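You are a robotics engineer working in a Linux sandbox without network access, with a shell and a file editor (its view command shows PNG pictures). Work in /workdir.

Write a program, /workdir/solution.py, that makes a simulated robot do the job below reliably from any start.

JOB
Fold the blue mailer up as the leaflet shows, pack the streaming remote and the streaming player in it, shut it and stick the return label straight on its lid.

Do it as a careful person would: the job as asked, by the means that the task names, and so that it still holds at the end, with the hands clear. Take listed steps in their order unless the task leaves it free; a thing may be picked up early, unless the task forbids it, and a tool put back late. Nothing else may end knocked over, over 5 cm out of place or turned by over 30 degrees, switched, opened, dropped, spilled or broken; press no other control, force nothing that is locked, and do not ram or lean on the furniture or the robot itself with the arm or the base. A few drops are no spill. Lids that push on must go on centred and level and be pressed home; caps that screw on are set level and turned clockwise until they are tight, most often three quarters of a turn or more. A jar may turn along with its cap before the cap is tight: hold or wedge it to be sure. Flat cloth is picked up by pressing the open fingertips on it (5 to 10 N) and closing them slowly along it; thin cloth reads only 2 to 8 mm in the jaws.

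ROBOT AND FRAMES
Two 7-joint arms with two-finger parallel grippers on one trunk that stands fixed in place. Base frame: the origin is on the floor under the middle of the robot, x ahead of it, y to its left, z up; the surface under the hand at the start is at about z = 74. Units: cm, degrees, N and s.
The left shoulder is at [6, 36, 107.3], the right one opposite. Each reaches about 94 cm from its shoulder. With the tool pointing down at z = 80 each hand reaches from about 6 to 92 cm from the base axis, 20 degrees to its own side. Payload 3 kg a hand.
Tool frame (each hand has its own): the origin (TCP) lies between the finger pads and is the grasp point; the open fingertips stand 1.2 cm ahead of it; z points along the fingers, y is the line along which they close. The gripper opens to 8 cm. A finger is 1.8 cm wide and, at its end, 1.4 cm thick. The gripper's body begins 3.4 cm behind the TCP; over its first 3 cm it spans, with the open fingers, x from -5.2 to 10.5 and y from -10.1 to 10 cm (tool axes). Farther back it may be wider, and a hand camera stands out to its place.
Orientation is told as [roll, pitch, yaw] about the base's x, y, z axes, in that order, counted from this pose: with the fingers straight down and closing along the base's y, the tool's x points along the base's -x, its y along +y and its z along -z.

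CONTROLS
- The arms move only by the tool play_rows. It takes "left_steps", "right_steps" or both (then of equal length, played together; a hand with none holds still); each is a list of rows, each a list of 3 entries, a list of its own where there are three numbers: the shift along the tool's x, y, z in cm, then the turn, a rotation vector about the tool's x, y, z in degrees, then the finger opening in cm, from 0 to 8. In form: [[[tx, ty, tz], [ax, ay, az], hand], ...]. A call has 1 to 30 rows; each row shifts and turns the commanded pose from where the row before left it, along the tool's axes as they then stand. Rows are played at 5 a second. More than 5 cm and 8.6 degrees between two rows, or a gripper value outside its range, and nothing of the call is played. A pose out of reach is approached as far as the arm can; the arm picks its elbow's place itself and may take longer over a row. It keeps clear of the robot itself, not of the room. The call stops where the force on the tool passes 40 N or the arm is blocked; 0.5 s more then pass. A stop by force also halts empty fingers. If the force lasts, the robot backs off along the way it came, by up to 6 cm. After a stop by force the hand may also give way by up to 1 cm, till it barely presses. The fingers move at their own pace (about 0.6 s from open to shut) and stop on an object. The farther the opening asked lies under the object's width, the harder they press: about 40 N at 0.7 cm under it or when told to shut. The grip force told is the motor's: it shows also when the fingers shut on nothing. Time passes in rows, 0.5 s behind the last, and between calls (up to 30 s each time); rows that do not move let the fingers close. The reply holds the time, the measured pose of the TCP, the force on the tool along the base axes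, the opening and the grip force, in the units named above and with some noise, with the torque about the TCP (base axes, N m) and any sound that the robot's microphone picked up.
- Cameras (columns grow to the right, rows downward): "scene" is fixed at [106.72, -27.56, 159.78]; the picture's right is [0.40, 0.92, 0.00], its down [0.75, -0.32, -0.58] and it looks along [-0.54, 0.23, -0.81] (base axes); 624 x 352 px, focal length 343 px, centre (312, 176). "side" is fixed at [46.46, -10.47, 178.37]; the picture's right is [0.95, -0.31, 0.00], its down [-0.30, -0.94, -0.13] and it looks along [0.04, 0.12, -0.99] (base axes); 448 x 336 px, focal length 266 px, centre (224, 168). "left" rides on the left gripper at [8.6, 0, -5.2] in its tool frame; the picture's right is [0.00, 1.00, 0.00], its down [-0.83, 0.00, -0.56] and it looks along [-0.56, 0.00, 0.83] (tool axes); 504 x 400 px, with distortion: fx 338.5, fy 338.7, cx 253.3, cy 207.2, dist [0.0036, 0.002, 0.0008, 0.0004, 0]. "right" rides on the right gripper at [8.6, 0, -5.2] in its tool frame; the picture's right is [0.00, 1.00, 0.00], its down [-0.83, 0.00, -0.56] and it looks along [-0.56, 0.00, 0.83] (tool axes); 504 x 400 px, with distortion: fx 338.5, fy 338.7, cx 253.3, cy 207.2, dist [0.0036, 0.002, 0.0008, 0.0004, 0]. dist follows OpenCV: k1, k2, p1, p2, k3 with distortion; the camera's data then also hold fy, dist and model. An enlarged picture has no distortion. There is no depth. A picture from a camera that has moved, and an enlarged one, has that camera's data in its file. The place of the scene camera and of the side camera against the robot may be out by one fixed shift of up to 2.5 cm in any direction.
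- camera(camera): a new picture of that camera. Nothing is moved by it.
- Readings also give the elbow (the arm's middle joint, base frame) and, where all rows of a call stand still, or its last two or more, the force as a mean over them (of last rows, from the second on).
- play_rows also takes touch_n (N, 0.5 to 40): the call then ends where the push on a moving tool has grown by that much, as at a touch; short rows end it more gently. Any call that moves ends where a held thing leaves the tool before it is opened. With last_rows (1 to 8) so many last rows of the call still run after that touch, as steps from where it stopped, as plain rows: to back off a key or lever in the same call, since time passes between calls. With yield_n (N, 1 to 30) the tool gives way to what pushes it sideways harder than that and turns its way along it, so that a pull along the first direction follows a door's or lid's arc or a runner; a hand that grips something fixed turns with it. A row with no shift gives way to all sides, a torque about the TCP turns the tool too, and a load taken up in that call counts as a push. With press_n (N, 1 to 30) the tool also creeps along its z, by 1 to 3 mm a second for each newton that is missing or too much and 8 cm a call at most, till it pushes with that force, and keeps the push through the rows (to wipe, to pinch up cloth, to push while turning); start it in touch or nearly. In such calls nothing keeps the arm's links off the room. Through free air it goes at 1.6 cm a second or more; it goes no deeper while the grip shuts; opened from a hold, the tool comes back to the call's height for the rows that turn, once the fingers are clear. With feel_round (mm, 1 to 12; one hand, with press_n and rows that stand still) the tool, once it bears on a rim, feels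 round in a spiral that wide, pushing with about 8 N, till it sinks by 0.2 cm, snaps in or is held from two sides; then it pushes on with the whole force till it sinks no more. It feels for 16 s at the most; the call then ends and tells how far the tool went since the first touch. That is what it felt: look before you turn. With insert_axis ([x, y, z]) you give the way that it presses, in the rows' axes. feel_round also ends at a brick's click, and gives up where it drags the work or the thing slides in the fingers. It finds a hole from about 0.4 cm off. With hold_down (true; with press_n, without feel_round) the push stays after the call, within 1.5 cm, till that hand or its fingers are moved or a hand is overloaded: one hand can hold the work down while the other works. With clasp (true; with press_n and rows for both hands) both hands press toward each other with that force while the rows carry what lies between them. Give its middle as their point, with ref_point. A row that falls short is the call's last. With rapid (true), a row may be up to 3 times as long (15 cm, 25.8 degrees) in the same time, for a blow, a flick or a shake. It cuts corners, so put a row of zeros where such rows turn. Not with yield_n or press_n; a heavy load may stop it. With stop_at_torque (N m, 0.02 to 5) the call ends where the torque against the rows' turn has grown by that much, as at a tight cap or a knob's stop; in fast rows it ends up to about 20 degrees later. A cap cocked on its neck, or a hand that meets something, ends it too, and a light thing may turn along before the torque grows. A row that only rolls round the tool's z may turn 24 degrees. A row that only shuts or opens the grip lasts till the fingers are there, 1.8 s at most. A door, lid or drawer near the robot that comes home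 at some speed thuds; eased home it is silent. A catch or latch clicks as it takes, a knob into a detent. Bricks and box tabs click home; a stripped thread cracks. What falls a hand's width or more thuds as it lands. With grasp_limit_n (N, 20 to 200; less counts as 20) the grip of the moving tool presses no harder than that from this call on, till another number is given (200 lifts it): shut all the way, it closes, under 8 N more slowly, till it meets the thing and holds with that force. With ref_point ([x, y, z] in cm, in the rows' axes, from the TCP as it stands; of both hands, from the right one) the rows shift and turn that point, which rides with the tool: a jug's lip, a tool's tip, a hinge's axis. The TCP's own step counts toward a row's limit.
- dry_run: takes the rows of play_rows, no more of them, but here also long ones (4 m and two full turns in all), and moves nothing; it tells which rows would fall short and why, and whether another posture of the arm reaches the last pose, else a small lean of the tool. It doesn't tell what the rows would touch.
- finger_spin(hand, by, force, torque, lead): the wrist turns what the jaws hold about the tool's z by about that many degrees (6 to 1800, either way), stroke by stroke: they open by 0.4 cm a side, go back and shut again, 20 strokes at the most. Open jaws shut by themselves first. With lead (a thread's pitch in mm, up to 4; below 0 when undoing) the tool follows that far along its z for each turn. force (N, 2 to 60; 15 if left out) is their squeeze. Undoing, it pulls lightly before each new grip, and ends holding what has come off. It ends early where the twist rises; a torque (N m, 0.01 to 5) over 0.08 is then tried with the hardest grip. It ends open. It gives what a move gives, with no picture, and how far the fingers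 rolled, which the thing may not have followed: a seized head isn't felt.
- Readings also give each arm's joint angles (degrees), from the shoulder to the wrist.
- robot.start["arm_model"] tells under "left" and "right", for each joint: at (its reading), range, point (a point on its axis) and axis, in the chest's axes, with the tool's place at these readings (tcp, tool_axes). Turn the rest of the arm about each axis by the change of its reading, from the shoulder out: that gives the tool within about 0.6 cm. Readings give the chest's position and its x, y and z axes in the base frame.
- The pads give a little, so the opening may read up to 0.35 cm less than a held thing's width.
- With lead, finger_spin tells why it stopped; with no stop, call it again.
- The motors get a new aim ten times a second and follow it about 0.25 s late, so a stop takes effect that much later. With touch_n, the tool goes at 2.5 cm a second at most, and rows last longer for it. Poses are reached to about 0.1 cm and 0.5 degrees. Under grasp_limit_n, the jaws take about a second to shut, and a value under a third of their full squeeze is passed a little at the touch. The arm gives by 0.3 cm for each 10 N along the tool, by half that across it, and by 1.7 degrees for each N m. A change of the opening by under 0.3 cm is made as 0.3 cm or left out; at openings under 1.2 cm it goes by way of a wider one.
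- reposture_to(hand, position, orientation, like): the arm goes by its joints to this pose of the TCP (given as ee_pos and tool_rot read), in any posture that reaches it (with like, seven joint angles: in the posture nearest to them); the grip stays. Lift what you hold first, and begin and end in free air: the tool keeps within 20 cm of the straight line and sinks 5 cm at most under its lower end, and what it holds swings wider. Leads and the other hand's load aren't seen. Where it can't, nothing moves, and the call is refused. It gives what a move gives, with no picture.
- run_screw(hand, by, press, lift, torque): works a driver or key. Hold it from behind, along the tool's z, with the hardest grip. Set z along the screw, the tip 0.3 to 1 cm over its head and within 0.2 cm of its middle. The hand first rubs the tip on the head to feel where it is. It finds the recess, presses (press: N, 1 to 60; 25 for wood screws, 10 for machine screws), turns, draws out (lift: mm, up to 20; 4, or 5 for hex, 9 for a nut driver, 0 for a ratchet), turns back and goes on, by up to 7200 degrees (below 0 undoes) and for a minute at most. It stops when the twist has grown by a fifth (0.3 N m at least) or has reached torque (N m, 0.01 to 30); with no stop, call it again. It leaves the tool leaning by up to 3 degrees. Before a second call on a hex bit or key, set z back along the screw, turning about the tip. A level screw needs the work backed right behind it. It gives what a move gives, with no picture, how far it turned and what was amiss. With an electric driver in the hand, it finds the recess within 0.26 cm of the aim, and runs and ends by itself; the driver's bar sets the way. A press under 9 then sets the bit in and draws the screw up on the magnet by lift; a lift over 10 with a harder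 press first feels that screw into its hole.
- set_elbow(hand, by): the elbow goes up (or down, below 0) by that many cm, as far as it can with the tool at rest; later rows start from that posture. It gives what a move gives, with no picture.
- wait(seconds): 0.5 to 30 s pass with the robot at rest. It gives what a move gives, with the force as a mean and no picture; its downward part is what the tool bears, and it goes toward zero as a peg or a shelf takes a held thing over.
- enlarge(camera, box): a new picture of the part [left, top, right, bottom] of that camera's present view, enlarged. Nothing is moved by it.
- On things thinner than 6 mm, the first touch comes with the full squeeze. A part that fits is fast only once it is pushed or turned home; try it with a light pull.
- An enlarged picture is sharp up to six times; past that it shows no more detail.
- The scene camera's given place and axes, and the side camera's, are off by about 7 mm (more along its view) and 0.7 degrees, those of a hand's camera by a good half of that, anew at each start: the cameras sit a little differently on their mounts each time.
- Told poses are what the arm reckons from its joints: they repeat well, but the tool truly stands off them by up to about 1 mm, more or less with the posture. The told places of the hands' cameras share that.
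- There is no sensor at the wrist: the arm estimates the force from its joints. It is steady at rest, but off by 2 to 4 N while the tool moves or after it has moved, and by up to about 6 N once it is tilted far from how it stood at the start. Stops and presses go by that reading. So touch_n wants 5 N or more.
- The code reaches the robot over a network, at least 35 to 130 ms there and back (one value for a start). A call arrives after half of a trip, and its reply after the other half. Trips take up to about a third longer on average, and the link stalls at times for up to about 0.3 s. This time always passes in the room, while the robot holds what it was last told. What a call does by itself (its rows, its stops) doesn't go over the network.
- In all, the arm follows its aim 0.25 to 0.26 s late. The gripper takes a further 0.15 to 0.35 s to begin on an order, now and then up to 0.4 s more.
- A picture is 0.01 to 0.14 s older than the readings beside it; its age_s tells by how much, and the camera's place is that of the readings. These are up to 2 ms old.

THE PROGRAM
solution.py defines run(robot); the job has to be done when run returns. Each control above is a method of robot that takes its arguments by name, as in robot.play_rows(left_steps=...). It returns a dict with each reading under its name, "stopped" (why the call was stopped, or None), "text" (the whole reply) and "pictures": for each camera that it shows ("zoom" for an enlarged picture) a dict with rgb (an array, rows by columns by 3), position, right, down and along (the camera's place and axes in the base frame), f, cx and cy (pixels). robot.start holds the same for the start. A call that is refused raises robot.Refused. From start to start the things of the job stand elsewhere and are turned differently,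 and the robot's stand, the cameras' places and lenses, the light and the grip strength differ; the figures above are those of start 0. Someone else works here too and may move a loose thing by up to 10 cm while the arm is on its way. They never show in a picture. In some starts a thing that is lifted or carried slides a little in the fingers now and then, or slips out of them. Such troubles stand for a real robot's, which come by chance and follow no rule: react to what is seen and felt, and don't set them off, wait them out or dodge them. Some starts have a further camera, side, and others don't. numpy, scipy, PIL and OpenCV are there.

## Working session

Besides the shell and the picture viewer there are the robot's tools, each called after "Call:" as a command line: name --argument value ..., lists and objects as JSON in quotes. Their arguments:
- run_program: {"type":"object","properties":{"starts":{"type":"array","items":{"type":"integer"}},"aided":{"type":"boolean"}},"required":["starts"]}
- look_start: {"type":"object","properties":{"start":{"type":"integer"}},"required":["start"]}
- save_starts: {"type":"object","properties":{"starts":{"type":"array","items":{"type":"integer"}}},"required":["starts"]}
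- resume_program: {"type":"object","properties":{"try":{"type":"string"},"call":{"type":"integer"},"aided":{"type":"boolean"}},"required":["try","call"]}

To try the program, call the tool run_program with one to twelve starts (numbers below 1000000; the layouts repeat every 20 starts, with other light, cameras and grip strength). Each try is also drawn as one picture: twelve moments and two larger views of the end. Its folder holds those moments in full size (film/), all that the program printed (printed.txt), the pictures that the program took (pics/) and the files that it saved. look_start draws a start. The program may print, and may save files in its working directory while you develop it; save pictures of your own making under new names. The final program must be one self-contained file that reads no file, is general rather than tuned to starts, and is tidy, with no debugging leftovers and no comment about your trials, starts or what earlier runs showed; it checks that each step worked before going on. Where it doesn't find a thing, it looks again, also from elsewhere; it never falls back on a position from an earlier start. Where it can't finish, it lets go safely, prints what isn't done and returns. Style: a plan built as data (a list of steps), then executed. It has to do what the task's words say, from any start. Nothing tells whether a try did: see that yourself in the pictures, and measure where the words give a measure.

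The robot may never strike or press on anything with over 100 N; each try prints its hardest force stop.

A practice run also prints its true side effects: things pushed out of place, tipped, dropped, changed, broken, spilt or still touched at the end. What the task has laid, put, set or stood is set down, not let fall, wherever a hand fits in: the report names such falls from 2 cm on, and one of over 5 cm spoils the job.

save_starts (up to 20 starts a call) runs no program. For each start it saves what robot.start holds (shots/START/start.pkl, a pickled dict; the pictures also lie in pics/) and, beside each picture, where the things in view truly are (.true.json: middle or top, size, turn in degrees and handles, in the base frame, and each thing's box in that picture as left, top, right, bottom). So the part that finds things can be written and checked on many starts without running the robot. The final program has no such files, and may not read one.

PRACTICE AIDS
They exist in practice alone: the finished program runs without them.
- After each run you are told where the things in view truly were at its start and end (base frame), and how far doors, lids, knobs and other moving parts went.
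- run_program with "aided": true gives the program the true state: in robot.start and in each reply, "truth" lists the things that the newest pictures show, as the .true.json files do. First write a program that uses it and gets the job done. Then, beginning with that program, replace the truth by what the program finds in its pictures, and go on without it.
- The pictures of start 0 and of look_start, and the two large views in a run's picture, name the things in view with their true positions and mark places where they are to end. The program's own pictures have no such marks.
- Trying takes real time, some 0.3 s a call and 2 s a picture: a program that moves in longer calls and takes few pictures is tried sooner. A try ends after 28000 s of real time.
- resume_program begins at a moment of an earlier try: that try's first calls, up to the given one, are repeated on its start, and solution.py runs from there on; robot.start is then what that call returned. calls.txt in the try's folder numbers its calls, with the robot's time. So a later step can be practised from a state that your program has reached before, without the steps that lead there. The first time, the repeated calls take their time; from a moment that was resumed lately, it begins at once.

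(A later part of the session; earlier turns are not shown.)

```bash
cd /workdir; cat src/e_pack.py src/f_plan.py src/z_dev.py; cat mk lg w.py
```

```text
class Job(Folding):
    """Adds the things to pack and the label."""

    def hover(self, slab, R=None):
        """Go over a thing with the left hand, turned to take it or as R has it, until a close look finds it there."""
        for _ in range(4):
            place = self.place.get(slab) or self.find('left', slab, vec(self.edge + 22, 32, TABLE), 32)
            turn = ori(wrap(place.yaw, -90, 180)) if R is None else R
            self.arms.travel('left', (place.o + 15 * Z, turn, 8.0), self.clear)
            seen = self.place[slab] = find_slab([self.view('left')], slab, place.o, 14)
            if seen and np.linalg.norm(seen.o - place.o) < 2:
                return seen
        raise Trouble(slab.name + ' does not stay where it was seen')

    def pick(self, slab):
        """Take a thing across its width and lift it a little."""
        arms, h, place = self.arms, 'left', self.hover(slab)
        pose = place.o + 0.6 * Z, ori(wrap(place.yaw, -90, 180)), min(slab.width + 2.6, 8)
        arms.travel(h, shifted(pose, 2.5 * Z), TABLE)
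        arms.settle(h, pose, step=0.4, touch_n=12)
        arms.move(h, [pose[:2] + (slab.width + g,) for g in (2, 1.4, 0.8, 0.4)])
        arms.grip(h, slab.width - 1.2)
        self.carry(slab, shifted(arms.pose[h], 1.9 * Z), step=0.5)

    def carry(self, slab, path, **options):
        self.arms.move('left', path, rest=1, **options)
        if abs(self.arms.width('left') - slab.width + 0.15) > 0.45:
            self.place[slab] = None
            raise Trouble(slab.name + ' is not in the fingers')

    def release(self, slab):
        self.arms.move('left', [self.arms.pose['left'][:2] + (slab.width + g,) for g in (0, 0.6)], rest=3)

    def check_aside(self, slab, goal):
        self.let_up('left')
        self.place[slab] = Frame(goal, 90)
        if np.linalg.norm(self.hover(slab).o - goal) > 3:
            raise Trouble(slab.name + ' is not out of the way')

    def set_remote_aside(self):
        goal = vec(max(self.edge + 7, 37.5), LEFT_LIMIT + 16, TABLE)
        self.pick(REMOTE)
        self.carry(REMOTE, (goal + 2.5 * Z, ori(-90), REMOTE.width - 1.2), step=1.2, turn=5)
        self.arms.move('left', shifted(self.arms.pose['left'], -1.9 * Z), step=0.3, rest=1)
        self.release(REMOTE)
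        self.check_aside(REMOTE, goal)

    def draw_player_aside(self):
        """A fingertip on its top draws the player near and then to the left, which needs less room than a grip."""
        arms, h, goal = self.arms, 'left', vec(self.edge + 18.5, LEFT_LIMIT + 7, TABLE)
        start = self.hover(PLAYER, ori(55)).o
        near = vec(goal[0], np.clip(start[1], LEFT_LIMIT - 7, goal[1]), TABLE)
        poses = [(p + (PLAYER.height - 0.25) * Z, ori(55), 0.0) for p in (start, near, goal)]
        arms.travel(h, shifted(poses[0], 1.5 * Z), TABLE)
        arms.move(h, poses[0], step=0.2, rest=1)
        arms.move(h, poses[1:], step=0.5, rest=1)
        self.check_aside(PLAYER, goal)

    def pack(self, slab, level):
        """Lay a thing in the box, with its underside at `level`."""
        arms, h = self.arms, 'left'

        def pose(u, z, opening=slab.width - 1.2):
            return self.box.pose(vec(u, 0.5, z), ori(-90), opening)

        self.pick(slab)
        beside = vec(max(arms.pose[h][0][0], 43), self.state['y'] + 21, TABLE + 2.5), *pose(0, 0)[1:]
        self.carry(slab, beside, step=1.5, turn=5)
        self.carry(slab, [shifted(beside, 6.2 * Z), pose(-2.5, 8.7)], step=1.5)
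        self.carry(slab, [pose(0, 8.2), pose(0, level + 1.6)], step=0.6)
        arms.move(h, pose(0, level + 0.5), step=0.2, rest=1)
        self.release(slab)
        arms.settle(h, [pose(0, 7.5, slab.width + 0.6), pose(-2.5, 9, slab.width + 0.6)], step=0.8)
        self.place[slab] = find_slab([self.view_from(h, self.box.o, ori(0, 28, 0), 30)], slab, self.box.o + level * Z, 3)
        if not self.place[slab]:
            raise Trouble(slab.name + ' is not in the box')

    def take_label(self):
        """Lift the label's free end with one pad, pinch it and peel it off the feeder. Returns which way the wrist is flipped."""
        arms, h = self.arms, 'right'
        label = self.find(h, LABEL, self.place[LABEL].o, 14)
        s = 1 if label.yaw > np.degrees(np.arctan2(label.o[1] + 36, label.o[0] - 24)) else -1

        def pose(x, z, opening):
            return label.pose(*at((x, 0, z), ori(-90 * s, 45, 180), opening, (0, -s * opening / 2, 0)))

        arms.swing(h, pose(-5.5, 6, 4), (0, 15, 0, 145, 140 * s, 30, -55 * s))
        arms.move(h, [pose(-5.5, -1.7, 4), pose(-2.7, -1.7, 4)], step=0.8, rest=1)
        arms.move(h, [pose(-2.7, -0.4, 2.6), pose(-2.6, 0.85, 1.2)], step=0.3, rest=2)
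        arms.grip(h, 0.0)
        arms.move(h, pose(-0.7, 5, 0), step=0.3, rest=1)
        arms.move(h, pose(-1.5, 9, 0), step=0.6, rest=1)
        return s

    def lay_label(self):
        """Set the label's far end on the lid and roll the rest down behind it."""
        arms, h, s = self.arms, 'right', self.take_label()

        def pose(u, z, opening=0.0):
            return self.box.pose(*at((u, -2, RIM + z), ori(-90 * s, 45, 180), opening, (0, -s * opening / 2, 0)))

        arms.swing(h, pose(-0.7, 11), (20, 10, 10, 140, -110, 35, 60 if s < 0 else -120))
        arms.move(h, pose(-0.7, 5.2), step=0.5, rest=1)
        arms.move(h, [pose(-1.7, 3.6), pose(-2.4, 2.2), pose(-2.6, 1.6)], step=0.2, rest=1)
        arms.move(h, [pose(-2.6, 1.6, g) for g in (0.6, 1.2, 1.8)], rest=3)
        arms.move(h, pose(-6.5, 1.6, 1.8), step=0.2, rest=1)
        self.let_up(h, 7)

    def press_label(self):
        """Dab the label down, from the end that was laid first to the other."""
        arms, h = self.arms, 'left'
        label = self.find(h, LABEL, self.box.o + (RIM + 0.1) * Z, 6)
        dabs = [label.pose(vec(u, 0, 1.0), ori(), opening) for u in np.linspace(3.2, -3.2, 5) for opening in (0.0, 2.9)]
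        arms.travel(h, dabs[0], self.clear)
        for pose in dabs:
            arms.move(h, [pose] * 3 + [shifted(pose, -1.3 * Z)] * 3 + [pose], step=0.35)
        self.let_up(h)


# ---------------------------------------------------------------- the plan

Room = namedtuple('Room', 'right left')       # how far a step needs the table free on either side of the mailer's middle
# `expect` gives, for each crease that the step works, its usual angle and the least and the most that will do.
Step = namedtuple('Step', 'what act args room expect', defaults=((), None, {}))


def ears(s):
    return {('back ear', s): (85, 50, 130), ('front ear', s): (76, 50, 130)}


def locked(s):
    square = 90, 78, 102
    return {('outer', s): square, ('top', s): (84, 0, 180), ('inner', s): (96, 0, 180), 'front': square, 'back': square,
            ('front ear', s): (90, 0, 180), ('back ear', s): (90, 0, 180)}


LEFT_ROOM, RIGHT_ROOM = Room(24, 35.5), Room(37.5, 22)
PLAN = [
    Step('find the mailer, the table edge and the label', Job.survey),
    Step('set the remote aside', Job.set_remote_aside),
    Step('draw the player aside', Job.draw_player_aside),
    Step('raise the front wall', Job.raise_front, (), Room(24, 40), {'front': (56, 40, 110)}),
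    Step('bend the back wall', Job.bend_back),
    Step('raise the back wall', Job.raise_back, (), None, {'back': (73, 55, 100), 'lid': (8, -20, 40)}),
    Step('crease the front wall', Job.crease_front, (), LEFT_ROOM,
         {'front': (94, 75, 115), ('front ear', 1): (-40, -70, 20), ('front ear', -1): (-40, -70, 20)}),
    Step('fold the left ears in', Job.fold_ears, (1,), LEFT_ROOM, {**ears(1), 'back': (64, 50, 100)}),
    Step('fold the right ears in', Job.fold_ears, (-1,), RIGHT_ROOM, ears(-1)),
    Step('raise the right side wall', Job.raise_side, (-1,), RIGHT_ROOM, {('outer', -1): (35, 20, 100)}),
    Step('raise the left side wall', Job.raise_side, (1,), LEFT_ROOM, {('outer', 1): (35, 20, 100)}),
    Step('roll the right inner wall in and lock it', Job.lock_right, (), RIGHT_ROOM, {**locked(-1), 'lid': (-2, -40, 40)}),
    Step('roll the left inner wall in and lock it', Job.lock_left, (), LEFT_ROOM, locked(1)),
    Step('fold the left wing in', Job.fold_wing, (1,), LEFT_ROOM, {('wing', 1): (92, 70, 130)}),
    Step('fold the right wing in', Job.fold_wing, (-1,), Room(31.5, 22), {('wing', -1): (92, 70, 130)}),
    Step('fold the tuck flap in', Job.crease_tuck, (), None, {'tuck': (59, 35, 110), 'lid': (-54, -90, -25)}),
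    Step('pack the remote', Job.pack, (REMOTE, 0.3)),
    Step('pack the player', Job.pack, (PLAYER, 0.3 + REMOTE.height)),
    Step('bring the lid over', Job.bring_lid_over, (), None, {'lid': (7, -15, 50)}),
    Step('tuck the lid in', Job.tuck_in, (), None, {'lid': (88, 70, 100), 'tuck': (90, 0, 180)}),
    Step('press the lid home', Job.press_lid, (), None, {'lid': (90, 86, 100)}),
    Step('lay the label on the lid', Job.lay_label),
    Step('press the label on', Job.press_label),
]


def let_go(job):
    """Open the fingers, draw them back and park both hands."""
    arms = job.arms
    for h in HANDS:
        if not arms.parked(h):
            arms.resync(h)
            tip, R, _ = arms.pose[h]
            opening = min(arms.width(h) + 2.5, 8)
            arms.play({h: [(tip, R, opening)] * 4 + [(tip - 5 * R[:, 2], R, opening)]}, step=1.0, again=2)
    job.park()


def attempt(job, step):
    """Do one step, and see that the creases it worked have come to rest as they should."""
    usual = {name: angles[0] for name, angles in step.expect.items()}
    if job.state:
        job.clear = max(height(job.state), height({**job.state, **usual}), TABLE + 9) + 4
    if step.room:
        job.bring(step.room)
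    step.act(job, *step.args)
    job.park()
    job.look(usual)
    for name, (_, least, most) in step.expect.items():
        if not least <= job.state[name] <= most:
            raise Trouble(f'the crease {name} stands at {job.state[name]:.0f} degrees')
    job.shape.update(usual)


def execute(job, plan):
    for k, step in enumerate(plan):
        for again in (False, True, True):
            try:
                if again and job.state:
                    job.look({name: job.state[name] for name in step.expect})
                attempt(job, step)
                break
            except (Trouble, job.robot.Refused) as trouble:
                print(f'{step.what}: {trouble}')
                let_go(job)
        else:
            print('Not done:', '; '.join(s.what for s in plan[k:]))
            return
    print('The mailer is folded, packed, shut and labelled.')


def run(robot):
    execute(Job(robot), PLAN)


# ---------------------------------------------------------------- development only
import builtins, pickle, sys, time, base64, traceback
np.set_printoptions(precision=2,suppress=True,linewidth=170)
_f=open('log.txt','w')
def log(*a,**k): builtins.print(*a,**k,file=_f,flush=True)
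def print(*a): log('PRINT',*a); builtins.print(*a)
SH={'front wall':'front','back wall':'back','lid':'lid','tuck flap':'tuck'}
for _n,_s in SIDE.items(): SH.update({_n+' '+a:(b,_s) for a,b in (('inner wall','inner'),('wall top','top'),('outer wall','outer'),('front ear','front ear'),('back ear','back ear'),('lid wing','wing'))})
def short(k): return k[0].upper() if k in('front','back') else k if isinstance(k,str) else 'LR'[k[1]<0]+''.join(w[0] for w in k[0].split()).upper()
PIV={'back wall':(5.39,0),'front wall':(-5.41,0),'left outer wall':(0,9.33),'right outer wall':(0,-9.33)}
def true_state(tr):
    A={t['name']:t for t in (tr['things'] if isinstance(tr,dict) else tr)}; s={SH[n[12:]]:t['now'] for n,t in A.items() if 'now' in t and n.startswith('blue')}
    m=A.get('blue mailer')
    if m: s.update(x=m['centre'][0],y=m['centre'][1],yaw=m['yaw']+90,tilt=m['tilt'])
    a=[(0,0)]*bool(m)+[p for n,p in PIV.items() if 'blue mailer '+n in A]; b=([m['centre'][:2]] if m else [])+[A['blue mailer '+n]['pivot'][:2] for n in PIV if 'blue mailer '+n in A]
    if len(a)>2:
        a=np.array(a,float);b=np.array(b); a0=a-a.mean(0);b0=b-b.mean(0)
        th=np.degrees(np.arctan2((a0[:,0]*b0[:,1]-a0[:,1]*b0[:,0]).sum(),(a0*b0).sum())); s['x'],s['y']=b.mean(0)-rot(Z,th)[:2,:2]@a.mean(0); s['yaw']=th
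    return s,A
def fmt(s,ref={}):
    return ('(%.2f %.2f %.1f) '%(s['x'],s['y'],s['yaw']) if 'x' in s else '')+('tilt%d '%s['tilt'] if s.get('tilt') else '')+' '.join('%s=%.0f'%(short(k),s[k]) for k in PANELS if k in s and abs(s[k]-ref.get(k,0))>3.5)
class Count:
    def __init__(s,r): s.r=r; s.n=0; s.start=r.start; s.Refused=r.Refused; s.loud=0; s.T={}; s.shots=[]
    def __getattr__(s,k):
        f=getattr(s.r,k)
        def g(**kw):
            out=f(**kw); s.n+=1
            if k=='camera':
                s.shots.append((s.n,kw['camera'],{a:b for a,b in out['pictures'][kw['camera']].items() if a!='rgb'},{a:b for a,b in s.job.arms.reply.items() if a not in('pictures','truth')},out.get('truth')))
                if 'truth' in out: t,A=true_state(out['truth']); s.T.update(t); s.A=A
                return out
            fr=sys._getframe(1); w=[]
            while fr and len(w)<2:
                if fr.f_code.co_name not in('play','both','move','settle','grip','travel','rise','swing'): w.append(fr.f_code.co_name+':%d'%fr.f_lineno)
                fr=fr.f_back
            if out['stopped']: log(f'  STOP@{s.n}',w[0],out['stopped'][:110])
            for l in out['text'].split('\n'):
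                if not l.startswith(('t:','left','right','chest','stop')) and (k=='play_rows' or 'sound' in l): log(f'  >>@{s.n}',w[0],l[:150])
            H=[h for h in HANDS if h+'_steps' in kw or kw.get('hand')==h]
            F=max(np.linalg.norm(out[h+'_contact_force']) for h in H)
            if s.job.state and (s.loud and min(reading(out,h)[0][2] for h in H)<100 or F>32):
                B=s.job.box; log(f'   [{w[0]} @{s.n}]',*[f"{h[0]}:{B.local(reading(out,h)[0]).round(1)} F{(np.array(out[h+'_contact_force'])@B.M).round().astype(int)} g{out[h+'_gripper_width']:.2f}" for h in H],
                    '|',fmt(true_state(out['truth'])[0],s.job.shape) if 'truth' in out else '')
            return out
        return g
class Dev(Job):
    def look(s,changed=()):
        s.robot.T={}; t=time.process_time()
        try: Job.look(s,changed)
        finally:
            T=s.robot.T; e=s.state
            log(f'  look@{s.robot.n} m{"/".join("%.0f"%m for m in MIS)}',fmt(e,{**s.shape,**dict.fromkeys(dict(changed),999)}),*(['| err (%.2f %.2f %.1f)'%(e['x']-T['x'],e['y']-T['y'],e['yaw']-T['yaw'])] if 'x' in T else []),
                *['%s%+.0f'%(short(k),e[k]-T[k]) for k in PANELS if k in T and abs(e[k]-T[k])>3.5],'tilt%d'%T['tilt'] if T.get('tilt') else ''); MIS.clear()
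MIS=[]; _mis=Fit.misfit
def misfit(s,st): MIS.append(_mis(s,st)); return MIS[-1]
Fit.misfit=misfit
_fs=find_slab
def find_slab(views,slab,near,within):
    p=_fs(views,slab,near,within); A=getattr(ROBOT,'A',{}); t=[t for n,t in A.items() if n.endswith(slab.name[4:])]
    log(f'  find@{ROBOT.n}',slab.name,p and (p.o.round(2).tolist(),round(p.yaw,1)),*(['true',t[0]['centre'],wrap(t[0]['yaw']+90,0,180),'tilt',t[0]['tilt']] if t else []))
    return p
_attempt=attempt; SNAP={}
def attempt(job,step):
    k=PLAN.index(step); R=job.robot; R.loud=k in LOUD
    SNAP.setdefault(k,dict(n=R.n,job={a:getattr(job,a) for a in('mount','shape','state','edge','clear')},place={s.name:p and (p.o,p.yaw) for s,p in job.place.items()},
        reply={a:b for a,b in job.arms.reply.items() if a not in('pictures','truth')},pose=job.arms.pose))
    SNAP[k]=pickle.loads(pickle.dumps(SNAP[k])); pickle.dump(SNAP,open('snap.pkl','wb'))
    log(f'== {k} {step.what} @{R.n} t{job.arms.reply["t"]:.0f} real{time.time()-T0:.0f}')
    _attempt(job,step)
    if k==0: log('  edge %.2f'%job.edge,*[m.round(1) for m in job.mount.values()])
def run(robot):
    global ROBOT,T0
    T0=time.time(); first=0; ROBOT=R=Count(robot)
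    if RESUME:
        first,S=pickle.loads(base64.b64decode(RESUME)); R.start=S['reply']; R.n=S['n']
    job=R.job=Dev(R)
    if RESUME:
        job.__dict__.update(S['job']); job.arms.pose=S['pose']; job.place={s:S['place'][s.name] and Frame(*S['place'][s.name]) for s in(REMOTE,PLAYER,LABEL) if s.name in S['place']}
    try: execute(job,PLAN[first:LAST+1])
    except Exception: log(traceback.format_exc()); raise
    finally: pickle.dump(R.shots,open('shots.pkl','wb')); log(f'END @{R.n} real{time.time()-T0:.0f}')
#!/usr/bin/env python3
"mk [final] [last=N] [loud=a,b] [from=RUNDIR:STEP]"
import sys,glob,pickle,base64,py_compile
o=dict(a.split('=') for a in sys.argv[1:] if '=' in a)
s=''.join(open(f).read() for f in sorted(glob.glob('/workdir/src/[a-f]_*.py')))
if 'final' not in sys.argv:
    res=None
    if 'from' in o:
        r,k=o['from'].split(':'); d,=glob.glob(f'/workdir/runs/{r}*'); S=pickle.load(open(d+'/snap.pkl','rb'))[int(k)]; res=base64.b64encode(pickle.dumps((int(k),S))).decode(); print('resume',d.split('/')[-1],'call',S['n'])
    s+=open('/workdir/src/z_dev.py').read()+f"RESUME={res!r}\nLAST={o.get('last',99)}\nLOUD=[{o.get('loud','')}]\n"
open('/workdir/solution.py','w').write(s); py_compile.compile('/workdir/solution.py',doraise=True)
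#!/bin/bash
n=$(ls -d /workdir/runs/* | tail -1 | xargs basename | cut -d_ -f1)
for d in /workdir/runs/${n}_*; do echo $d; cat $(find $d -name log.txt) | cut -c1-${1:-200}; done
"offline: views of a run"
import pickle,sys,time,glob,numpy as np,cv2
G={}; exec(''.join(open(f).read() for f in sorted(glob.glob('/workdir/src/[a-f]_*.py'))),G)
_z=open('/workdir/src/z_dev.py').read(); exec(_z[_z.index("SH={"):_z.index("class Count")],G); globals().update(G)
np.set_printoptions(precision=2,suppress=True,linewidth=170)
class Run:
    def __init__(s,r):
        s.d,=glob.glob(f'/workdir/runs/{r}*'); s.shots=pickle.load(open(s.d+'/shots.pkl','rb')); s.snap=pickle.load(open(s.d+'/snap.pkl','rb'))
        s.mount=s.snap[max(s.snap)]['job']['mount']; s.ns=[a[0] for a in s.shots]
        s.files=sorted(glob.glob(s.d+'/pics/*.png'),key=lambda f:int(f.split('/')[-1].split('_')[0]))[-len(s.ns):]
    def view(s,n):
        n,c,p,reply,tr=s.shots[s.ns.index(n)]; f=[s.files[s.ns.index(n)]]; assert c in f[0]
        v=View(c,{**p,'rgb':cv2.imread(f[0])[...,::-1]},reply,s.mount); v.truth=tr; v.n=n; v.reply=reply; return v
    def before(s,n,k=2): return [s.view(m) for m in s.ns if m<=n][-k:] if k>9 else [s.view(m) for m in [m for m in s.ns if m<=n][-k:]]
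def draw(v,faces=(),col=(255,255,0),k=1,mask=None,crop=None):
    im=np.clip(v.rgb*(205,175,130)*(.6+.4*v.free[...,None]),0,255).astype('u1')
    if mask is not None: im[mask]=(255,0,0)
    im=cv2.resize(im,None,fx=k,fy=k,interpolation=cv2.INTER_CUBIC)
    for f in faces: cv2.polylines(im,[np.rint(((v.project(f)+.5)*k-.5)*16).astype('i4')],True,col,1,cv2.LINE_AA,4)
    if crop:
        c=(v.project(np.vstack(faces)).mean(0)*k).astype(int); im=im[max(0,c[1]-crop[1]):c[1]+crop[1],max(0,c[0]-crop[0]):c[0]+crop[0]]
    return im
def sheet(ims,cols,f='/workdir/v/a.png'):
    H=max(i.shape[0] for i in ims);W=max(i.shape[1] for i in ims); S=np.zeros((H*-(-len(ims)//cols),W*cols,3),'u1')
    for k,i in enumerate(ims): S[k//cols*H:k//cols*H+i.shape[0],k%cols*W:k%cols*W+i.shape[1]]=i
    cv2.imwrite(f,S[...,::-1])
def wrong(v,s): return (cover(v.free.shape,Fit(mailer_faces,[v],*BLUE).outlines(v,s))!=is_blue(v.rgb))&(v.free>0)
```

```bash
cd /workdir; ./mk
```

```text
(no output)
```

Call:
run_program --starts '[12,3,6,17]' --aided true

```text
start 12: the program ran to its end; ended at 310 s after 153 calls; force stops 0; side effects: none; picture: runs/079_start12/film.png
truly, at the start (base frame, cm): blue mailer middle [55.3, -5.3, 74.1], turned -87.0 degrees; streaming remote middle [47.3, 25.4, 74.8], turned -68.0 degrees; blue mailer inside top [55.7, -5.3, 74.3], turned -87.0 degrees; streaming player middle [65.1, 24.0, 74.8], turned -109.0 degrees; return label middle [59.4, -44.0, 81.5], turned -78.0 degrees; blue mailer right inner wall middle [56.2, -24.1, 74.1], turned to 0.0 degrees (shut 90.0, open 0.0); blue mailer right wall top middle [56.1, -20.9, 74.1], turned to 0.0 degrees (shut 90.0, open 0.0); blue mailer right outer wall middle [55.9, -17.6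, 74.1], turned to -0.0 degrees (shut 90.0, open 0.0); blue mailer right front ear middle [47.7, -17.1, 74.1], turned to -0.0 degrees (shut 90.0, open 0.0); blue mailer right back ear middle [64.1, -16.3, 74.1], turned to 0.0 degrees (shut 90.0, open 0.0); label feeder middle [63.4, -43.1, 77.7], turned -78.0 degrees; blue mailer front wall middle [47.0, -5.8, 74.1], turned to 0.0 degrees (shut 90.0, open 0.0); blue mailer right lid wing middle [72.4, -14.8, 74.1], turned to 0.0 degrees (shut 90.0, open 0.0); blue mailer left inner wall middle [54.3, 13.5, 74.1], turned to 0.0 degrees (shut 90.0, open 0.0); blue mailer back wall middle [63.6, -4.9, 74.1], turned to -0.0 degrees (shut 90.0, open 0.0); blue mailer left wall top middle [54.5, 10.2, 74.1], turned to 0.0 degrees (shut 90.0, open 0.0)
truly, at the end (base frame, cm): blue mailer middle [39.3, -3.6, 74.2], turned -100.0 degrees; streaming remote middle [42.6, 52.9, 74.8], turned 0.0 degrees; blue mailer inside top [39.7, -3.6, 74.3], turned -100.0 degrees; streaming player middle [54.0, 44.0, 74.8], turned -109.0 degrees; return label middle [59.4, -44.0, 81.5], turned -78.0 degrees; blue mailer right lid wing middle [45.7, -15.2, 84.9], turned to 0.0 degrees (shut 90.0, open 0.0); blue mailer tuck flap middle [49.2, -5.3, 92.5], turned to 1.3 degrees (shut 90.0, open 0.0); label feeder middle [63.4, -43.1, 77.7], turned -78.0 degrees; bottom letter boxes door middle [69.7, -70.6, 107.0], turned to 0.0 degrees (shut 0.0, open 105.0); blue mailer right back ear middle [43.5, -15.9, 76.8], turned to -1.2 degrees (shut 90.0, open 0.0); blue mailer left lid wing middle [49.4, 5.1, 85.0], turned to 0.0 degrees (shut 90.0, open 0.0); blue mailer lid middle [47.5, -5.1, 84.9], turned to 4.9 degrees (shut 90.0, open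 0.0); blue mailer right inner wall middle [36.0, -22.1, 74.2], turned to 0.0 degrees (shut 90.0, open 0.0); blue mailer right wall top middle [36.6, -18.9, 74.2], turned to 0.0 degrees (shut 90.0, open 0.0); blue mailer left inner wall middle [42.6, 14.9, 74.2], turned to 0.2 degrees (shut 90.0, open 0.0); teal t-shirt middle [78.0, 43.3, 78.1], its own corners (two of the hem, then the upper outer ends) [[84.4, 43.3, 74.6], [78.3, 43.1, 74.6], [74.5, 52.7, 74.6], [83.0, 35.2, 74.6]], the middle of its top edge [70.4, 46.2, 75.1], 18% lying open
truly, parts that move: blue mailer right inner wall turns from 90 (shut) to 0 (open) degrees: 0 at the start, 0 to 0 on the way, 0 at the end; blue mailer right wall top turns from 90 (shut) to 0 (open) degrees: 0 at the start, 0 to 0 on the way, 0 at the end; blue mailer right outer wall turns from 90 (shut) to 0 (open) degrees: -0 at the start, -0 to 0.1 on the way, 0.1 at the end; blue mailer right front ear turns from 90 (shut) to 0 (open) degrees: -0 at the start, -0 to -0 on the way, 0 at the end; blue mailer right back ear turns from 90 (shut) to 0 (open) degrees: 0 at the start, -1.2 to 0 on the way, -1.2 at the end; blue mailer front wall turns from 90 (shut) to 0 (open) degrees: 0 at the start, 0 to 114.8 on the way, 52.8 at the end; blue mailer right lid wing turns from 90 (shut) to 0 (open) degrees: 0 at the start, 0 to 0 on the way, 0 at the end; blue mailer left inner wall turns from 90 (shut) to 0 (open) degrees: 0 at the start, 0 to 0.5 on the way, 0.2 at the end
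raise the back wall: the mailer is not to be made out
raise the back wall: the mailer is not to be made out
raise the back wall: the mailer is not to be made out
Not done: raise the back wall; crease the front wall; fold the left ears in; fold the right ears in; raise the right side wall; raise the left side wall; roll the right inner wall in and lock it; roll the left inner wall in and lock it; fold the left wing in; fold the right wing in; fold the tuck flap in; pack the remote; pack the player; bring the lid over; tuck the lid in; press the lid home; lay the label on the lid; press the label on

start 3: the program ran to its end; ended at 274 s after 137 calls; force stops 0; side effects: none; picture: runs/079_start3/film.png
truly, at the start (base frame, cm): blue mailer middle [55.6, 0.8, 74.1], turned -84.0 degrees; streaming remote middle [54.1, 37.5, 74.8], turned 101.0 degrees; blue mailer inside top [56.0, 0.9, 74.3], turned -84.0 degrees; streaming player middle [68.0, 29.6, 74.8], turned 149.0 degrees; return label middle [56.8, -30.2, 81.5], turned -67.0 degrees; blue mailer left inner wall middle [53.5, 19.5, 74.1], turned to 0.0 degrees (shut 90.0, open 0.0); blue mailer left wall top middle [53.9, 16.3, 74.1], turned to 0.0 degrees (shut 90.0, open 0.0); label feeder middle [60.5, -28.6, 77.7], turned -67.0 degrees; blue mailer left front ear middle [46.2, 11.2, 74.1], turned to -0.0 degrees (shut 90.0, open 0.0); blue mailer left outer wall middle [54.3, 13.1, 74.1], turned to -0.0 degrees (shut 90.0, open 0.0); blue mailer right inner wall middle [57.7, -17.9, 74.1], turned to 0.0 degrees (shut 90.0, open 0.0); blue mailer right wall top middle [57.3, -14.7, 74.1], turned to 0.0 degrees (shut 90.0, open 0.0); blue mailer right outer wall middle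 [57.0, -11.4, 74.1], turned to -0.0 degrees (shut 90.0, open 0.0); blue mailer right front ear middle [48.7, -11.4, 74.1], turned to -0.0 degrees (shut 90.0, open 0.0); blue mailer left back ear middle [62.5, 13.0, 74.1], turned to 0.0 degrees (shut 90.0, open 0.0); blue mailer right back ear middle [65.0, -9.6, 74.1], turned to 0.0 degrees (shut 90.0, open 0.0)
truly, at the end (base frame, cm): blue mailer middle [42.3, 4.2, 74.2], turned -99.0 degrees; streaming remote middle [47.5, 52.8, 74.8], turned -180.0 degrees; blue mailer inside top [42.6, 4.1, 74.3], turned -99.0 degrees; streaming player middle [59.1, 44.2, 74.8], turned 149.0 degrees; return label middle [56.8, -30.2, 81.5], turned -67.0 degrees; bottom letter boxes door middle [74.7, -60.6, 107.0], turned to 0.0 degrees (shut 0.0, open 105.0); blue mailer left lid wing middle [52.1, 13.1, 84.9], turned to 0.0 degrees (shut 90.0, open 0.0); label feeder middle [60.5, -28.6, 77.7], turned -67.0 degrees; blue mailer tuck flap middle [51.7, 2.6, 92.6], turned to 1.3 degrees (shut 90.0, open 0.0); blue mailer right lid wing middle [48.8, -7.4, 84.9], turned to 0.0 degrees (shut 90.0, open 0.0); blue mailer left inner wall middle [45.3, 22.8, 74.1], turned to 0.2 degrees (shut 90.0, open 0.0); blue mailer left back ear middle [50.4, 14.4, 76.8], turned to -1.3 degrees (shut 90.0, open 0.0); blue mailer left wall top middle [44.8, 19.6, 74.2], turned to -0.2 degrees (shut 90.0, open 0.0); blue mailer left front ear middle [37.1, 16.6, 76.4], turned to 0.0 degrees (shut 90.0, open 0.0); blue mailer lid middle [50.5, 2.9, 84.9], turned to 10.3 degrees (shut 90.0, open 0.0); blue mailer left outer wall middle [44.2, 16.3, 74.2], turned to -0.0 degrees (shut 90.0, open 0.0)
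truly, parts that move: blue mailer left inner wall turns from 90 (shut) to 0 (open) degrees: 0 at the start, 0 to 2.5 on the way, 0.2 at the end; blue mailer left wall top turns from 90 (shut) to 0 (open) degrees: 0 at the start, -0.2 to 2.7 on the way, -0.2 at the end; blue mailer left front ear turns from 90 (shut) to 0 (open) degrees: -0 at the start, -0 to -0 on the way, 0 at the end; blue mailer left outer wall turns from 90 (shut) to 0 (open) degrees: -0 at the start, -0.1 to 1.9 on the way, -0 at the end; blue mailer right inner wall turns from 90 (shut) to 0 (open) degrees: 0 at the start, 0 to 0 on the way, 0 at the end; blue mailer right wall top turns from 90 (shut) to 0 (open) degrees: 0 at the start, -0.1 to 0 on the way, -0.1 at the end; blue mailer right outer wall turns from 90 (shut) to 0 (open) degrees: -0 at the start, -0 to 0.1 on the way, 0.1 at the end; blue mailer right front ear turns from 90 (shut) to 0 (open) degrees: -0 at the start, -0 to -0 on the way, 0 at the end
raise the back wall: the mailer is not to be made out
raise the back wall: the mailer is not to be made out
raise the back wall: the mailer is not to be made out
Not done: raise the back wall; crease the front wall; fold the left ears in; fold the right ears in; raise the right side wall; raise the left side wall; roll the right inner wall in and lock it; roll the left inner wall in and lock it; fold the left wing in; fold the right wing in; fold the tuck flap in; pack the remote; pack the player; bring the lid over; tuck the lid in; press the lid home; lay the label on the lid; press the label on

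start 6: the program ran to its end; ended at 118 s after 60 calls; force stops 0; side effects: rp remote on the floor; picture: runs/079_start6/film.png
truly, at the start (base frame, cm): blue mailer middle [59.4, -23.2, 74.1], turned -102.0 degrees; streaming remote middle [57.5, 18.6, 74.8], turned 78.0 degrees; blue mailer inside top [59.8, -23.3, 74.3], turned -102.0 degrees; streaming player middle [75.7, 21.1, 74.8], turned -93.0 degrees; return label middle [65.6, -50.1, 81.5], turned -75.0 degrees; blue mailer right wall top middle [56.1, -38.4, 74.1], turned to 0.0 degrees (shut 90.0, open 0.0); blue mailer right inner wall middle [55.4, -41.5, 74.1], turned to 0.0 degrees (shut 90.0, open 0.0); blue mailer right outer wall middle [56.8, -35.2, 74.1], turned to -0.0 degrees (shut 90.0, open 0.0); blue mailer right back ear middle [65.0, -36.0, 74.1], turned to 0.0 degrees (shut 90.0, open 0.0); blue mailer right front ear middle [49.0, -32.5, 74.1], turned to -0.0 degrees (shut 90.0, open 0.0); label feeder middle [69.5, -49.1, 77.7], turned -75.0 degrees; blue mailer right lid wing middle [73.4, -36.8, 74.1], turned to 0.0 degrees (shut 90.0, open 0.0); blue mailer back wall middle [67.6, -25.0, 74.1], turned to -0.0 degrees (shut 90.0, open 0.0); blue mailer front wall middle [51.3, -21.4, 74.1], turned to 0.0 degrees (shut 90.0, open 0.0); blue mailer left front ear middle [53.8, -10.3, 74.1], turned to -0.0 degrees (shut 90.0, open 0.0); blue mailer left inner wall middle [63.5, -4.8, 74.1], turned to 0.0 degrees (shut 90.0, open 0.0)
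truly, at the end (base frame, cm): 
truly, parts that move: blue mailer right wall top turns from 90 (shut) to 0 (open) degrees: 0 at the start, 0 to 0 on the way, 0 at the end; blue mailer right inner wall turns from 90 (shut) to 0 (open) degrees: 0 at the start, 0 to 0 on the way, 0 at the end; blue mailer right outer wall turns from 90 (shut) to 0 (open) degrees: -0 at the start, -0 to -0 on the way, -0 at the end; blue mailer right back ear turns from 90 (shut) to 0 (open) degrees: 0 at the start, 0 to 0 on the way, 0 at the end; blue mailer right front ear turns from 90 (shut) to 0 (open) degrees: -0 at the start, -0 to -0 on the way, -0 at the end; blue mailer right lid wing turns from 90 (shut) to 0 (open) degrees: 0 at the start, 0 to 0 on the way, 0 at the end; blue mailer back wall turns from 90 (shut) to 0 (open) degrees: -0 at the start, -0 to -0 on the way, -0 at the end; blue mailer front wall turns from 90 (shut) to 0 (open) degrees: 0 at the start, 0 to 0 on the way, 0 at the end
set the remote aside: out of reach, approached as far as the arm can: row 22 (row 22: the arm is stretched; short by 1.4 cm and 6.0 degrees)
set the remote aside: out of reach, approached as far as the arm can: row 12 (row 12: the arm is stretched; short by 3.3 cm and 6.0 degrees)
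set the remote aside: out of reach, approached as far as the arm can: row 12 (row 12: the arm is stretched; short by 3.3 cm and 6.0 degrees)
Not done: set the remote aside; draw the player aside; raise the front wall; bend the back wall; raise the back wall; crease the front wall; fold the left ears in; fold the right ears in; raise the right side wall; raise the left side wall; roll the right inner wall in and lock it; roll the left inner wall in and lock it; fold the left wing in; fold the right wing in; fold the tuck flap in; pack the remote; pack the player; bring the lid over; tuck the lid in; press the lid home; lay the label on the lid; press the label on

start 17: the program ran to its end; ended at 33 s after 22 calls; force stops 0; side effects: none; picture: runs/079_start17/film.png
truly, at the start (base frame, cm): blue mailer middle [43.7, -13.6, 74.2], turned -36.0 degrees; streaming remote middle [38.3, 25.6, 74.8], turned -79.0 degrees; blue mailer inside top [43.9, -13.2, 74.3], turned -36.0 degrees; streaming player middle [52.9, 30.4, 74.8], turned 9.0 degrees; return label middle [42.5, -34.2, 81.5], turned -107.0 degrees; label feeder middle [46.4, -35.4, 77.7], turned -107.0 degrees; blue mailer right front ear middle [48.1, -26.9, 74.2], turned to -0.0 degrees (shut 90.0, open 0.0); blue mailer left lid wing middle [44.9, 6.0, 74.2], turned to 0.0 degrees (shut 90.0, open 0.0); blue mailer right outer wall middle [53.7, -20.7, 74.2], turned to -0.0 degrees (shut 90.0, open 0.0); blue mailer tuck flap middle [57.8, 6.3, 74.1], turned to 0.0 degrees (shut 90.0, open 0.0); blue mailer right wall top middle [56.4, -22.6, 74.2], turned to 0.0 degrees (shut 90.0, open 0.0); blue mailer right inner wall middle [59.0, -24.5, 74.2], turned to 0.0 degrees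 (shut 90.0, open 0.0); blue mailer front wall middle [38.8, -20.3, 74.2], turned to 0.0 degrees (shut 90.0, open 0.0); blue mailer lid middle [53.3, -0.1, 74.2], turned to 0.0 degrees (shut 90.0, open 0.0); blue mailer right back ear middle [57.7, -13.5, 74.2], turned to -0.0 degrees (shut 90.0, open 0.0); blue mailer left back ear middle [39.2, -0.3, 74.2], turned to 0.0 degrees (shut 90.0, open 0.0)
truly, at the end (base frame, cm): blue mailer middle [43.7, -13.6, 74.2], turned -36.0 degrees; streaming remote middle [38.3, 25.6, 74.8], turned -79.0 degrees; blue mailer inside top [43.9, -13.2, 74.3], turned -36.0 degrees; streaming player middle [52.9, 30.4, 74.8], turned 9.0 degrees; return label middle [42.5, -34.2, 81.5], turned -107.0 degrees; bottom letter boxes door middle [59.7, -65.6, 107.0], turned to 0.0 degrees (shut 0.0, open 105.0); label feeder middle [46.4, -35.4, 77.7], turned -107.0 degrees; blue mailer right front ear middle [48.1, -26.9, 74.2], turned to -0.0 degrees (shut 90.0, open 0.0); teal t-shirt middle [67.9, 48.3, 78.1], its own corners (two of the hem, then the upper outer ends) [[74.4, 48.3, 74.6], [68.3, 48.1, 74.6], [64.5, 57.7, 74.6], [73.0, 40.2, 74.6]], the middle of its top edge [60.4, 51.2, 75.1], 18% lying open; blue mailer right inner wall middle [59.0, -24.5, 74.2], turned to 0.0 degrees (shut 90.0, open 0.0); blue mailer right wall top middle [56.4, -22.6, 74.2], turned to 0.0 degrees (shut 90.0, open 0.0); network plug middle [61.6, -48.8, 74.6], turned 90.0 degrees; blue mailer right outer wall middle [53.7, -20.7, 74.2], turned to -0.0 degrees (shut 90.0, open 0.0); blue mailer front wall middle [38.8, -20.3, 74.2], turned to 0.0 degrees (shut 90.0, open 0.0); network plug middle [61.6, -53.2, 74.6], turned 90.0 degrees; blue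 mailer right back ear middle [57.7, -13.5, 74.2], turned to -0.0 degrees (shut 90.0, open 0.0)
truly, parts that move: blue mailer right front ear turns from 90 (shut) to 0 (open) degrees: -0 at the start, -0 to -0 on the way, -0 at the end; blue mailer left lid wing turns from 90 (shut) to 0 (open) degrees: 0 at the start, 0 to 0 on the way, 0 at the end; blue mailer right outer wall turns from 90 (shut) to 0 (open) degrees: -0 at the start, -0 to -0 on the way, -0 at the end; blue mailer tuck flap turns from 90 (shut) to 0 (open) degrees: 0 at the start, 0 to 0 on the way, 0 at the end; blue mailer right wall top turns from 90 (shut) to 0 (open) degrees: 0 at the start, 0 to 0 on the way, 0 at the end; blue mailer right inner wall turns from 90 (shut) to 0 (open) degrees: 0 at the start, 0 to 0 on the way, 0 at the end; blue mailer front wall turns from 90 (shut) to 0 (open) degrees: 0 at the start, 0 to 0 on the way, 0 at the end; blue mailer lid turns from 90 (shut) to 0 (open) degrees: 0 at the start, 0 to 0 on the way, 0 at the end
find the mailer, the table edge and the label: the pictures of the mailer do not agree
find the mailer, the table edge and the label: the mailer is not to be made out
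find the mailer, the table edge and the label: the mailer is not to be made out
Not done: find the mailer, the table edge and the label; set the remote aside; draw the player aside; raise the front wall; bend the back wall; raise the back wall; crease the front wall; fold the left ears in; fold the right ears in; raise the right side wall; raise the left side wall; roll the right inner wall in and lock it; roll the left inner wall in and lock it; fold the left wing in; fold the right wing in; fold the tuck flap in; pack the remote; pack the player; bring the lid over; tuck the lid in; press the lid home; lay the label on the lid; press the label on
```

```bash
cd /workdir; ./lg 220
```

```text
/workdir/runs/079_start12
== 0 find the mailer, the table edge and the label @0 t0 real0
  find@20 the label ([59.67, -44.11, 81.5], 12.2) true [59.4, -44.0, 81.5] 12.0 tilt 0
  look@24 m1/0 (55.36 -5.37 3.0)  | err (0.06 -0.07 0.0) 
  edge 35.48 [ 0.1  0.   0.5 -0.2 -0.4  0. ] [-0.3 -0.1 -0.3 -0.1  0.1  0. ]
== 1 set the remote aside @24 t39 real36
  find@26 the remote ([47.26, 25.5, 74.0], 22.1) true [47.3, 25.4, 74.8] 22.0 tilt 0
  find@28 the remote ([47.33, 25.5, 74.0], 22.2) true [47.3, 25.4, 74.8] 22.0 tilt 0
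  find@40 the remote ([42.62, 52.83, 74.0], -90.6) true [42.6, 52.9, 74.8] -90.0 tilt 0
  look@44 m1 (55.35 -5.35 3.0)  | err (0.05 -0.05 0.0) 
== 2 draw the player aside @44 t75 real72
  find@46 the player ([65.07, 24.01, 74.0], -19.3) true [65.1, 24.0, 74.8] -19.0 tilt 0
  find@48 the player ([65.08, 24.0, 74.0], -19.5) true [65.1, 24.0, 74.8] -19.0 tilt 0
  find@56 the player ([54.01, 44.03, 74.0], -19.2) true [54.0, 44.0, 74.8] -19.0 tilt 0
  look@60 m0 (55.36 -5.35 3.0)  | err (0.06 -0.05 0.0) 
== 3 raise the front wall @60 t111 real109
  look@74 m1 (42.74 -3.23 4.1)  | err (-0.06 -0.03 0.1) 
  look@87 m0 (42.29 -3.70 1.4)  | err (-0.01 -0.10 0.4) 
  look@101 m0 (42.79 -3.67 1.6) F=59 | err (-0.01 -0.07 -0.4) 
== 4 bend the back wall @101 t199 real215
  look@105 m0 (37.72 -3.84 -6.2) F=52 | err (-0.05 -0.12 0.2) 
  look@107 m0 (36.50 -3.89 -8.9) F=51 | err (-0.07 -0.13 0.1) 
  look@117 m0 (36.21 -3.94 -9.3) B=14 lid=1 | err (-0.05 -0.14 0.2) 
  look@119 m0 (38.09 -3.93 -9.8) B=12 | err (-0.05 -0.21 0.4) 
  look@121 m0 (38.77 -3.84 -9.5) F=50 B=12 | err (-0.04 -0.24 0.3) 
  look@123 m0 (39.37 -3.84 -9.4) F=50 B=11 RFE=4 | err (-0.04 -0.24 0.4) 
  look@129 m19 (39.44 -3.67 -9.7) LO=5 LFE=15 | err (-0.16 -0.07 0.3) tilt12
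== 5 raise the back wall @129 t255 real304
  look@133 m0 (39.39 -3.74 -9.5) B=11 lid=1 | err (-0.06 -0.14 0.0) 
  look@149 m37/39 (39.39 -3.74 -9.5) B=11 lid=1 | err (0.09 -0.14 0.5) lid-4 
PRINT raise the back wall: the mailer is not to be made out
  look@151 m41/40 (39.39 -3.74 -9.5) B=11 lid=1 | err (0.09 -0.14 0.5) lid-4 
PRINT raise the back wall: the mailer is not to be made out
  look@153 m40/39 (39.39 -3.74 -9.5) B=11 lid=1 | err (0.09 -0.14 0.5) lid-4 
PRINT raise the back wall: the mailer is not to be made out
PRINT Not done: raise the back wall; crease the front wall; fold the left ears in; fold the right ears in; raise the right side wall; raise the left side wall; roll the right inner wall in and lock it; roll the left inne
END @153 real385
/workdir/runs/079_start17
== 0 find the mailer, the table edge and the label @0 t0 real0
PRINT find the mailer, the table edge and the label: the pictures of the mailer do not agree
  look@20 m36/37/37 (43.64 -13.62 54.5)  | err (-0.04 -0.02 -0.0) 
PRINT find the mailer, the table edge and the label: the mailer is not to be made out
  look@22 m37/37 (43.64 -13.62 54.5)  | err (-0.04 -0.02 -0.0) 
PRINT find the mailer, the table edge and the label: the mailer is not to be made out
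PRINT Not done: find the mailer, the table edge and the label; set the remote aside; draw the player aside; raise the front wall; bend the back wall; raise the back wall; crease the front wall; fold the left ears in; fol
END @22 real33
/workdir/runs/079_start3
== 0 find the mailer, the table edge and the label @0 t0 real0
  find@20 the label ([56.98, -30.11, 81.5], 22.5) true [56.8, -30.2, 81.5] 23.0 tilt 0
  look@24 m24/22 (55.74 0.83 6.0)  | err (0.14 0.03 0.0) 
  edge 40.55 [-0.1  0.2 -1.2 -0.   0.2 -0. ] [ 0.  -0.   0.1  0.2  0.1 -0.1]
== 1 set the remote aside @24 t39 real36
  find@26 the remote ([54.22, 37.53, 74.0], 10.3) true [54.1, 37.5, 74.8] 11.0 tilt 0
  find@28 the remote ([54.3, 37.42, 74.0], 10.4) true [54.1, 37.5, 74.8] 11.0 tilt 0
  find@40 the remote ([47.71, 53.13, 74.0], -89.8) true [47.5, 52.8, 74.8] -90.0 tilt 0
  look@44 m22 (55.72 0.84 6.1)  | err (0.12 0.04 0.1) 
== 2 draw the player aside @44 t74 real72
  find@46 the player ([67.94, 29.55, 74.0], 59.0) true [68.0, 29.6, 74.8] 59.0 tilt 0
  find@48 the player ([67.89, 29.52, 74.0], 59.1) true [68.0, 29.6, 74.8] 59.0 tilt 0
  find@56 the player ([59.31, 44.02, 74.0], 61.5) true [59.1, 44.2, 74.8] 59.0 tilt 0
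  look@60 m22 (55.74 0.82 6.0)  | err (0.14 0.02 0.0) 
== 3 raise the front wall @60 t108 real106
  look@73 m0 (47.76 4.24 1.8)  | err (0.06 0.04 -0.2) 
  look@87 m0 (48.22 4.27 1.5) F=61 | err (0.12 -0.03 -0.5) 
== 4 bend the back wall @87 t166 real181
  look@91 m0 (42.94 4.15 -5.2)  | err (0.04 0.05 -0.2) 
  look@93 m0 (41.53 4.09 -8.7)  | err (0.01 0.01 -0.1) 
  look@103 m0 (41.29 4.11 -9.4) F=52 B=7 lid=10 | err (0.04 0.01 -0.2) 
  look@105 m0 (41.97 4.07 -9.3) B=7 lid=10 | err (0.04 -0.05 -0.1) 
  look@107 m0 (42.30 4.08 -9.3) F=52 B=7 lid=9 | err (0.02 -0.10 -0.1) 
  look@113 m4 (42.37 4.25 -9.6) lid=7 LFE=10 RFE=9 | err (0.07 0.05 -0.6) LFE+10 tilt8
== 5 raise the back wall @113 t219 real268
  look@117 m0 (42.33 4.17 -9.5) B=7 lid=9 | err (0.05 -0.00 -0.2) 
  look@133 m27/28 (42.33 4.17 -9.5) B=7 lid=9 | err (0.03 -0.03 -0.5) 
PRINT raise the back wall: the mailer is not to be made out
  look@135 m28/28 (42.33 4.17 -9.5) B=7 lid=9 | err (0.03 -0.03 -0.5) 
PRINT raise the back wall: the mailer is not to be made out
  look@137 m28/28 (42.33 4.17 -9.5) B=7 lid=9 | err (0.03 -0.03 -0.5) 
PRINT raise the back wall: the mailer is not to be made out
PRINT Not done: raise the back wall; crease the front wall; fold the left ears in; fold the right ears in; raise the right side wall; raise the left side wall; roll the right inner wall in and lock it; roll the left inne
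END @137 real346
/workdir/runs/079_start6
== 0 find the mailer, the table edge and the label @0 t0 real0
  find@21 the label ([65.74, -50.32, 81.5], 13.1) true [65.6, -50.1, 81.5] 15.0 tilt 0
  look@25 m0/0 (59.59 -23.22 -12.4)  | err (0.15 -0.05 0.1) 
  edge 45.53 [-0.2 -0.1 -0.5 -0.1 -0.   0.1] [ 0.1  0.5 -0.2  0.2 -0.3  0.1]
== 1 set the remote aside @25 t42 real39
  find@27 the remote ([57.53, 18.58, 74.0], -11.4) true [57.5, 18.6, 74.8] -12.0 tilt 0
  find@29 the remote ([57.4, 18.58, 74.0], -11.5) true [57.5, 18.6, 74.8] -12.0 tilt 0
  >>@37 release:1096 heard: thud
  find@41 the remote None
  find@44 the remote ([89.16, 30.46, 74.0], 4.3)
PRINT set the remote aside: out of reach, approached as far as the arm can: row 22 (row 22: the arm is stretched; short by 1.4 cm and 6.0 degrees)
  look@50 m0 (59.56 -23.36 -12.4)  
== 1 set the remote aside @50 t94 real90
PRINT set the remote aside: out of reach, approached as far as the arm can: row 12 (row 12: the arm is stretched; short by 3.3 cm and 6.0 degrees)
  look@56 m0 (59.56 -23.37 -12.4)  
== 1 set the remote aside @56 t106 real102
PRINT set the remote aside: out of reach, approached as far as the arm can: row 12 (row 12: the arm is stretched; short by 3.3 cm and 6.0 degrees)
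PRINT Not done: set the remote aside; draw the player aside; raise the front wall; bend the back wall; raise the back wall; crease the front wall; fold the left ears in; fold the right ears in; raise the right side wall;
END @60 real110
```

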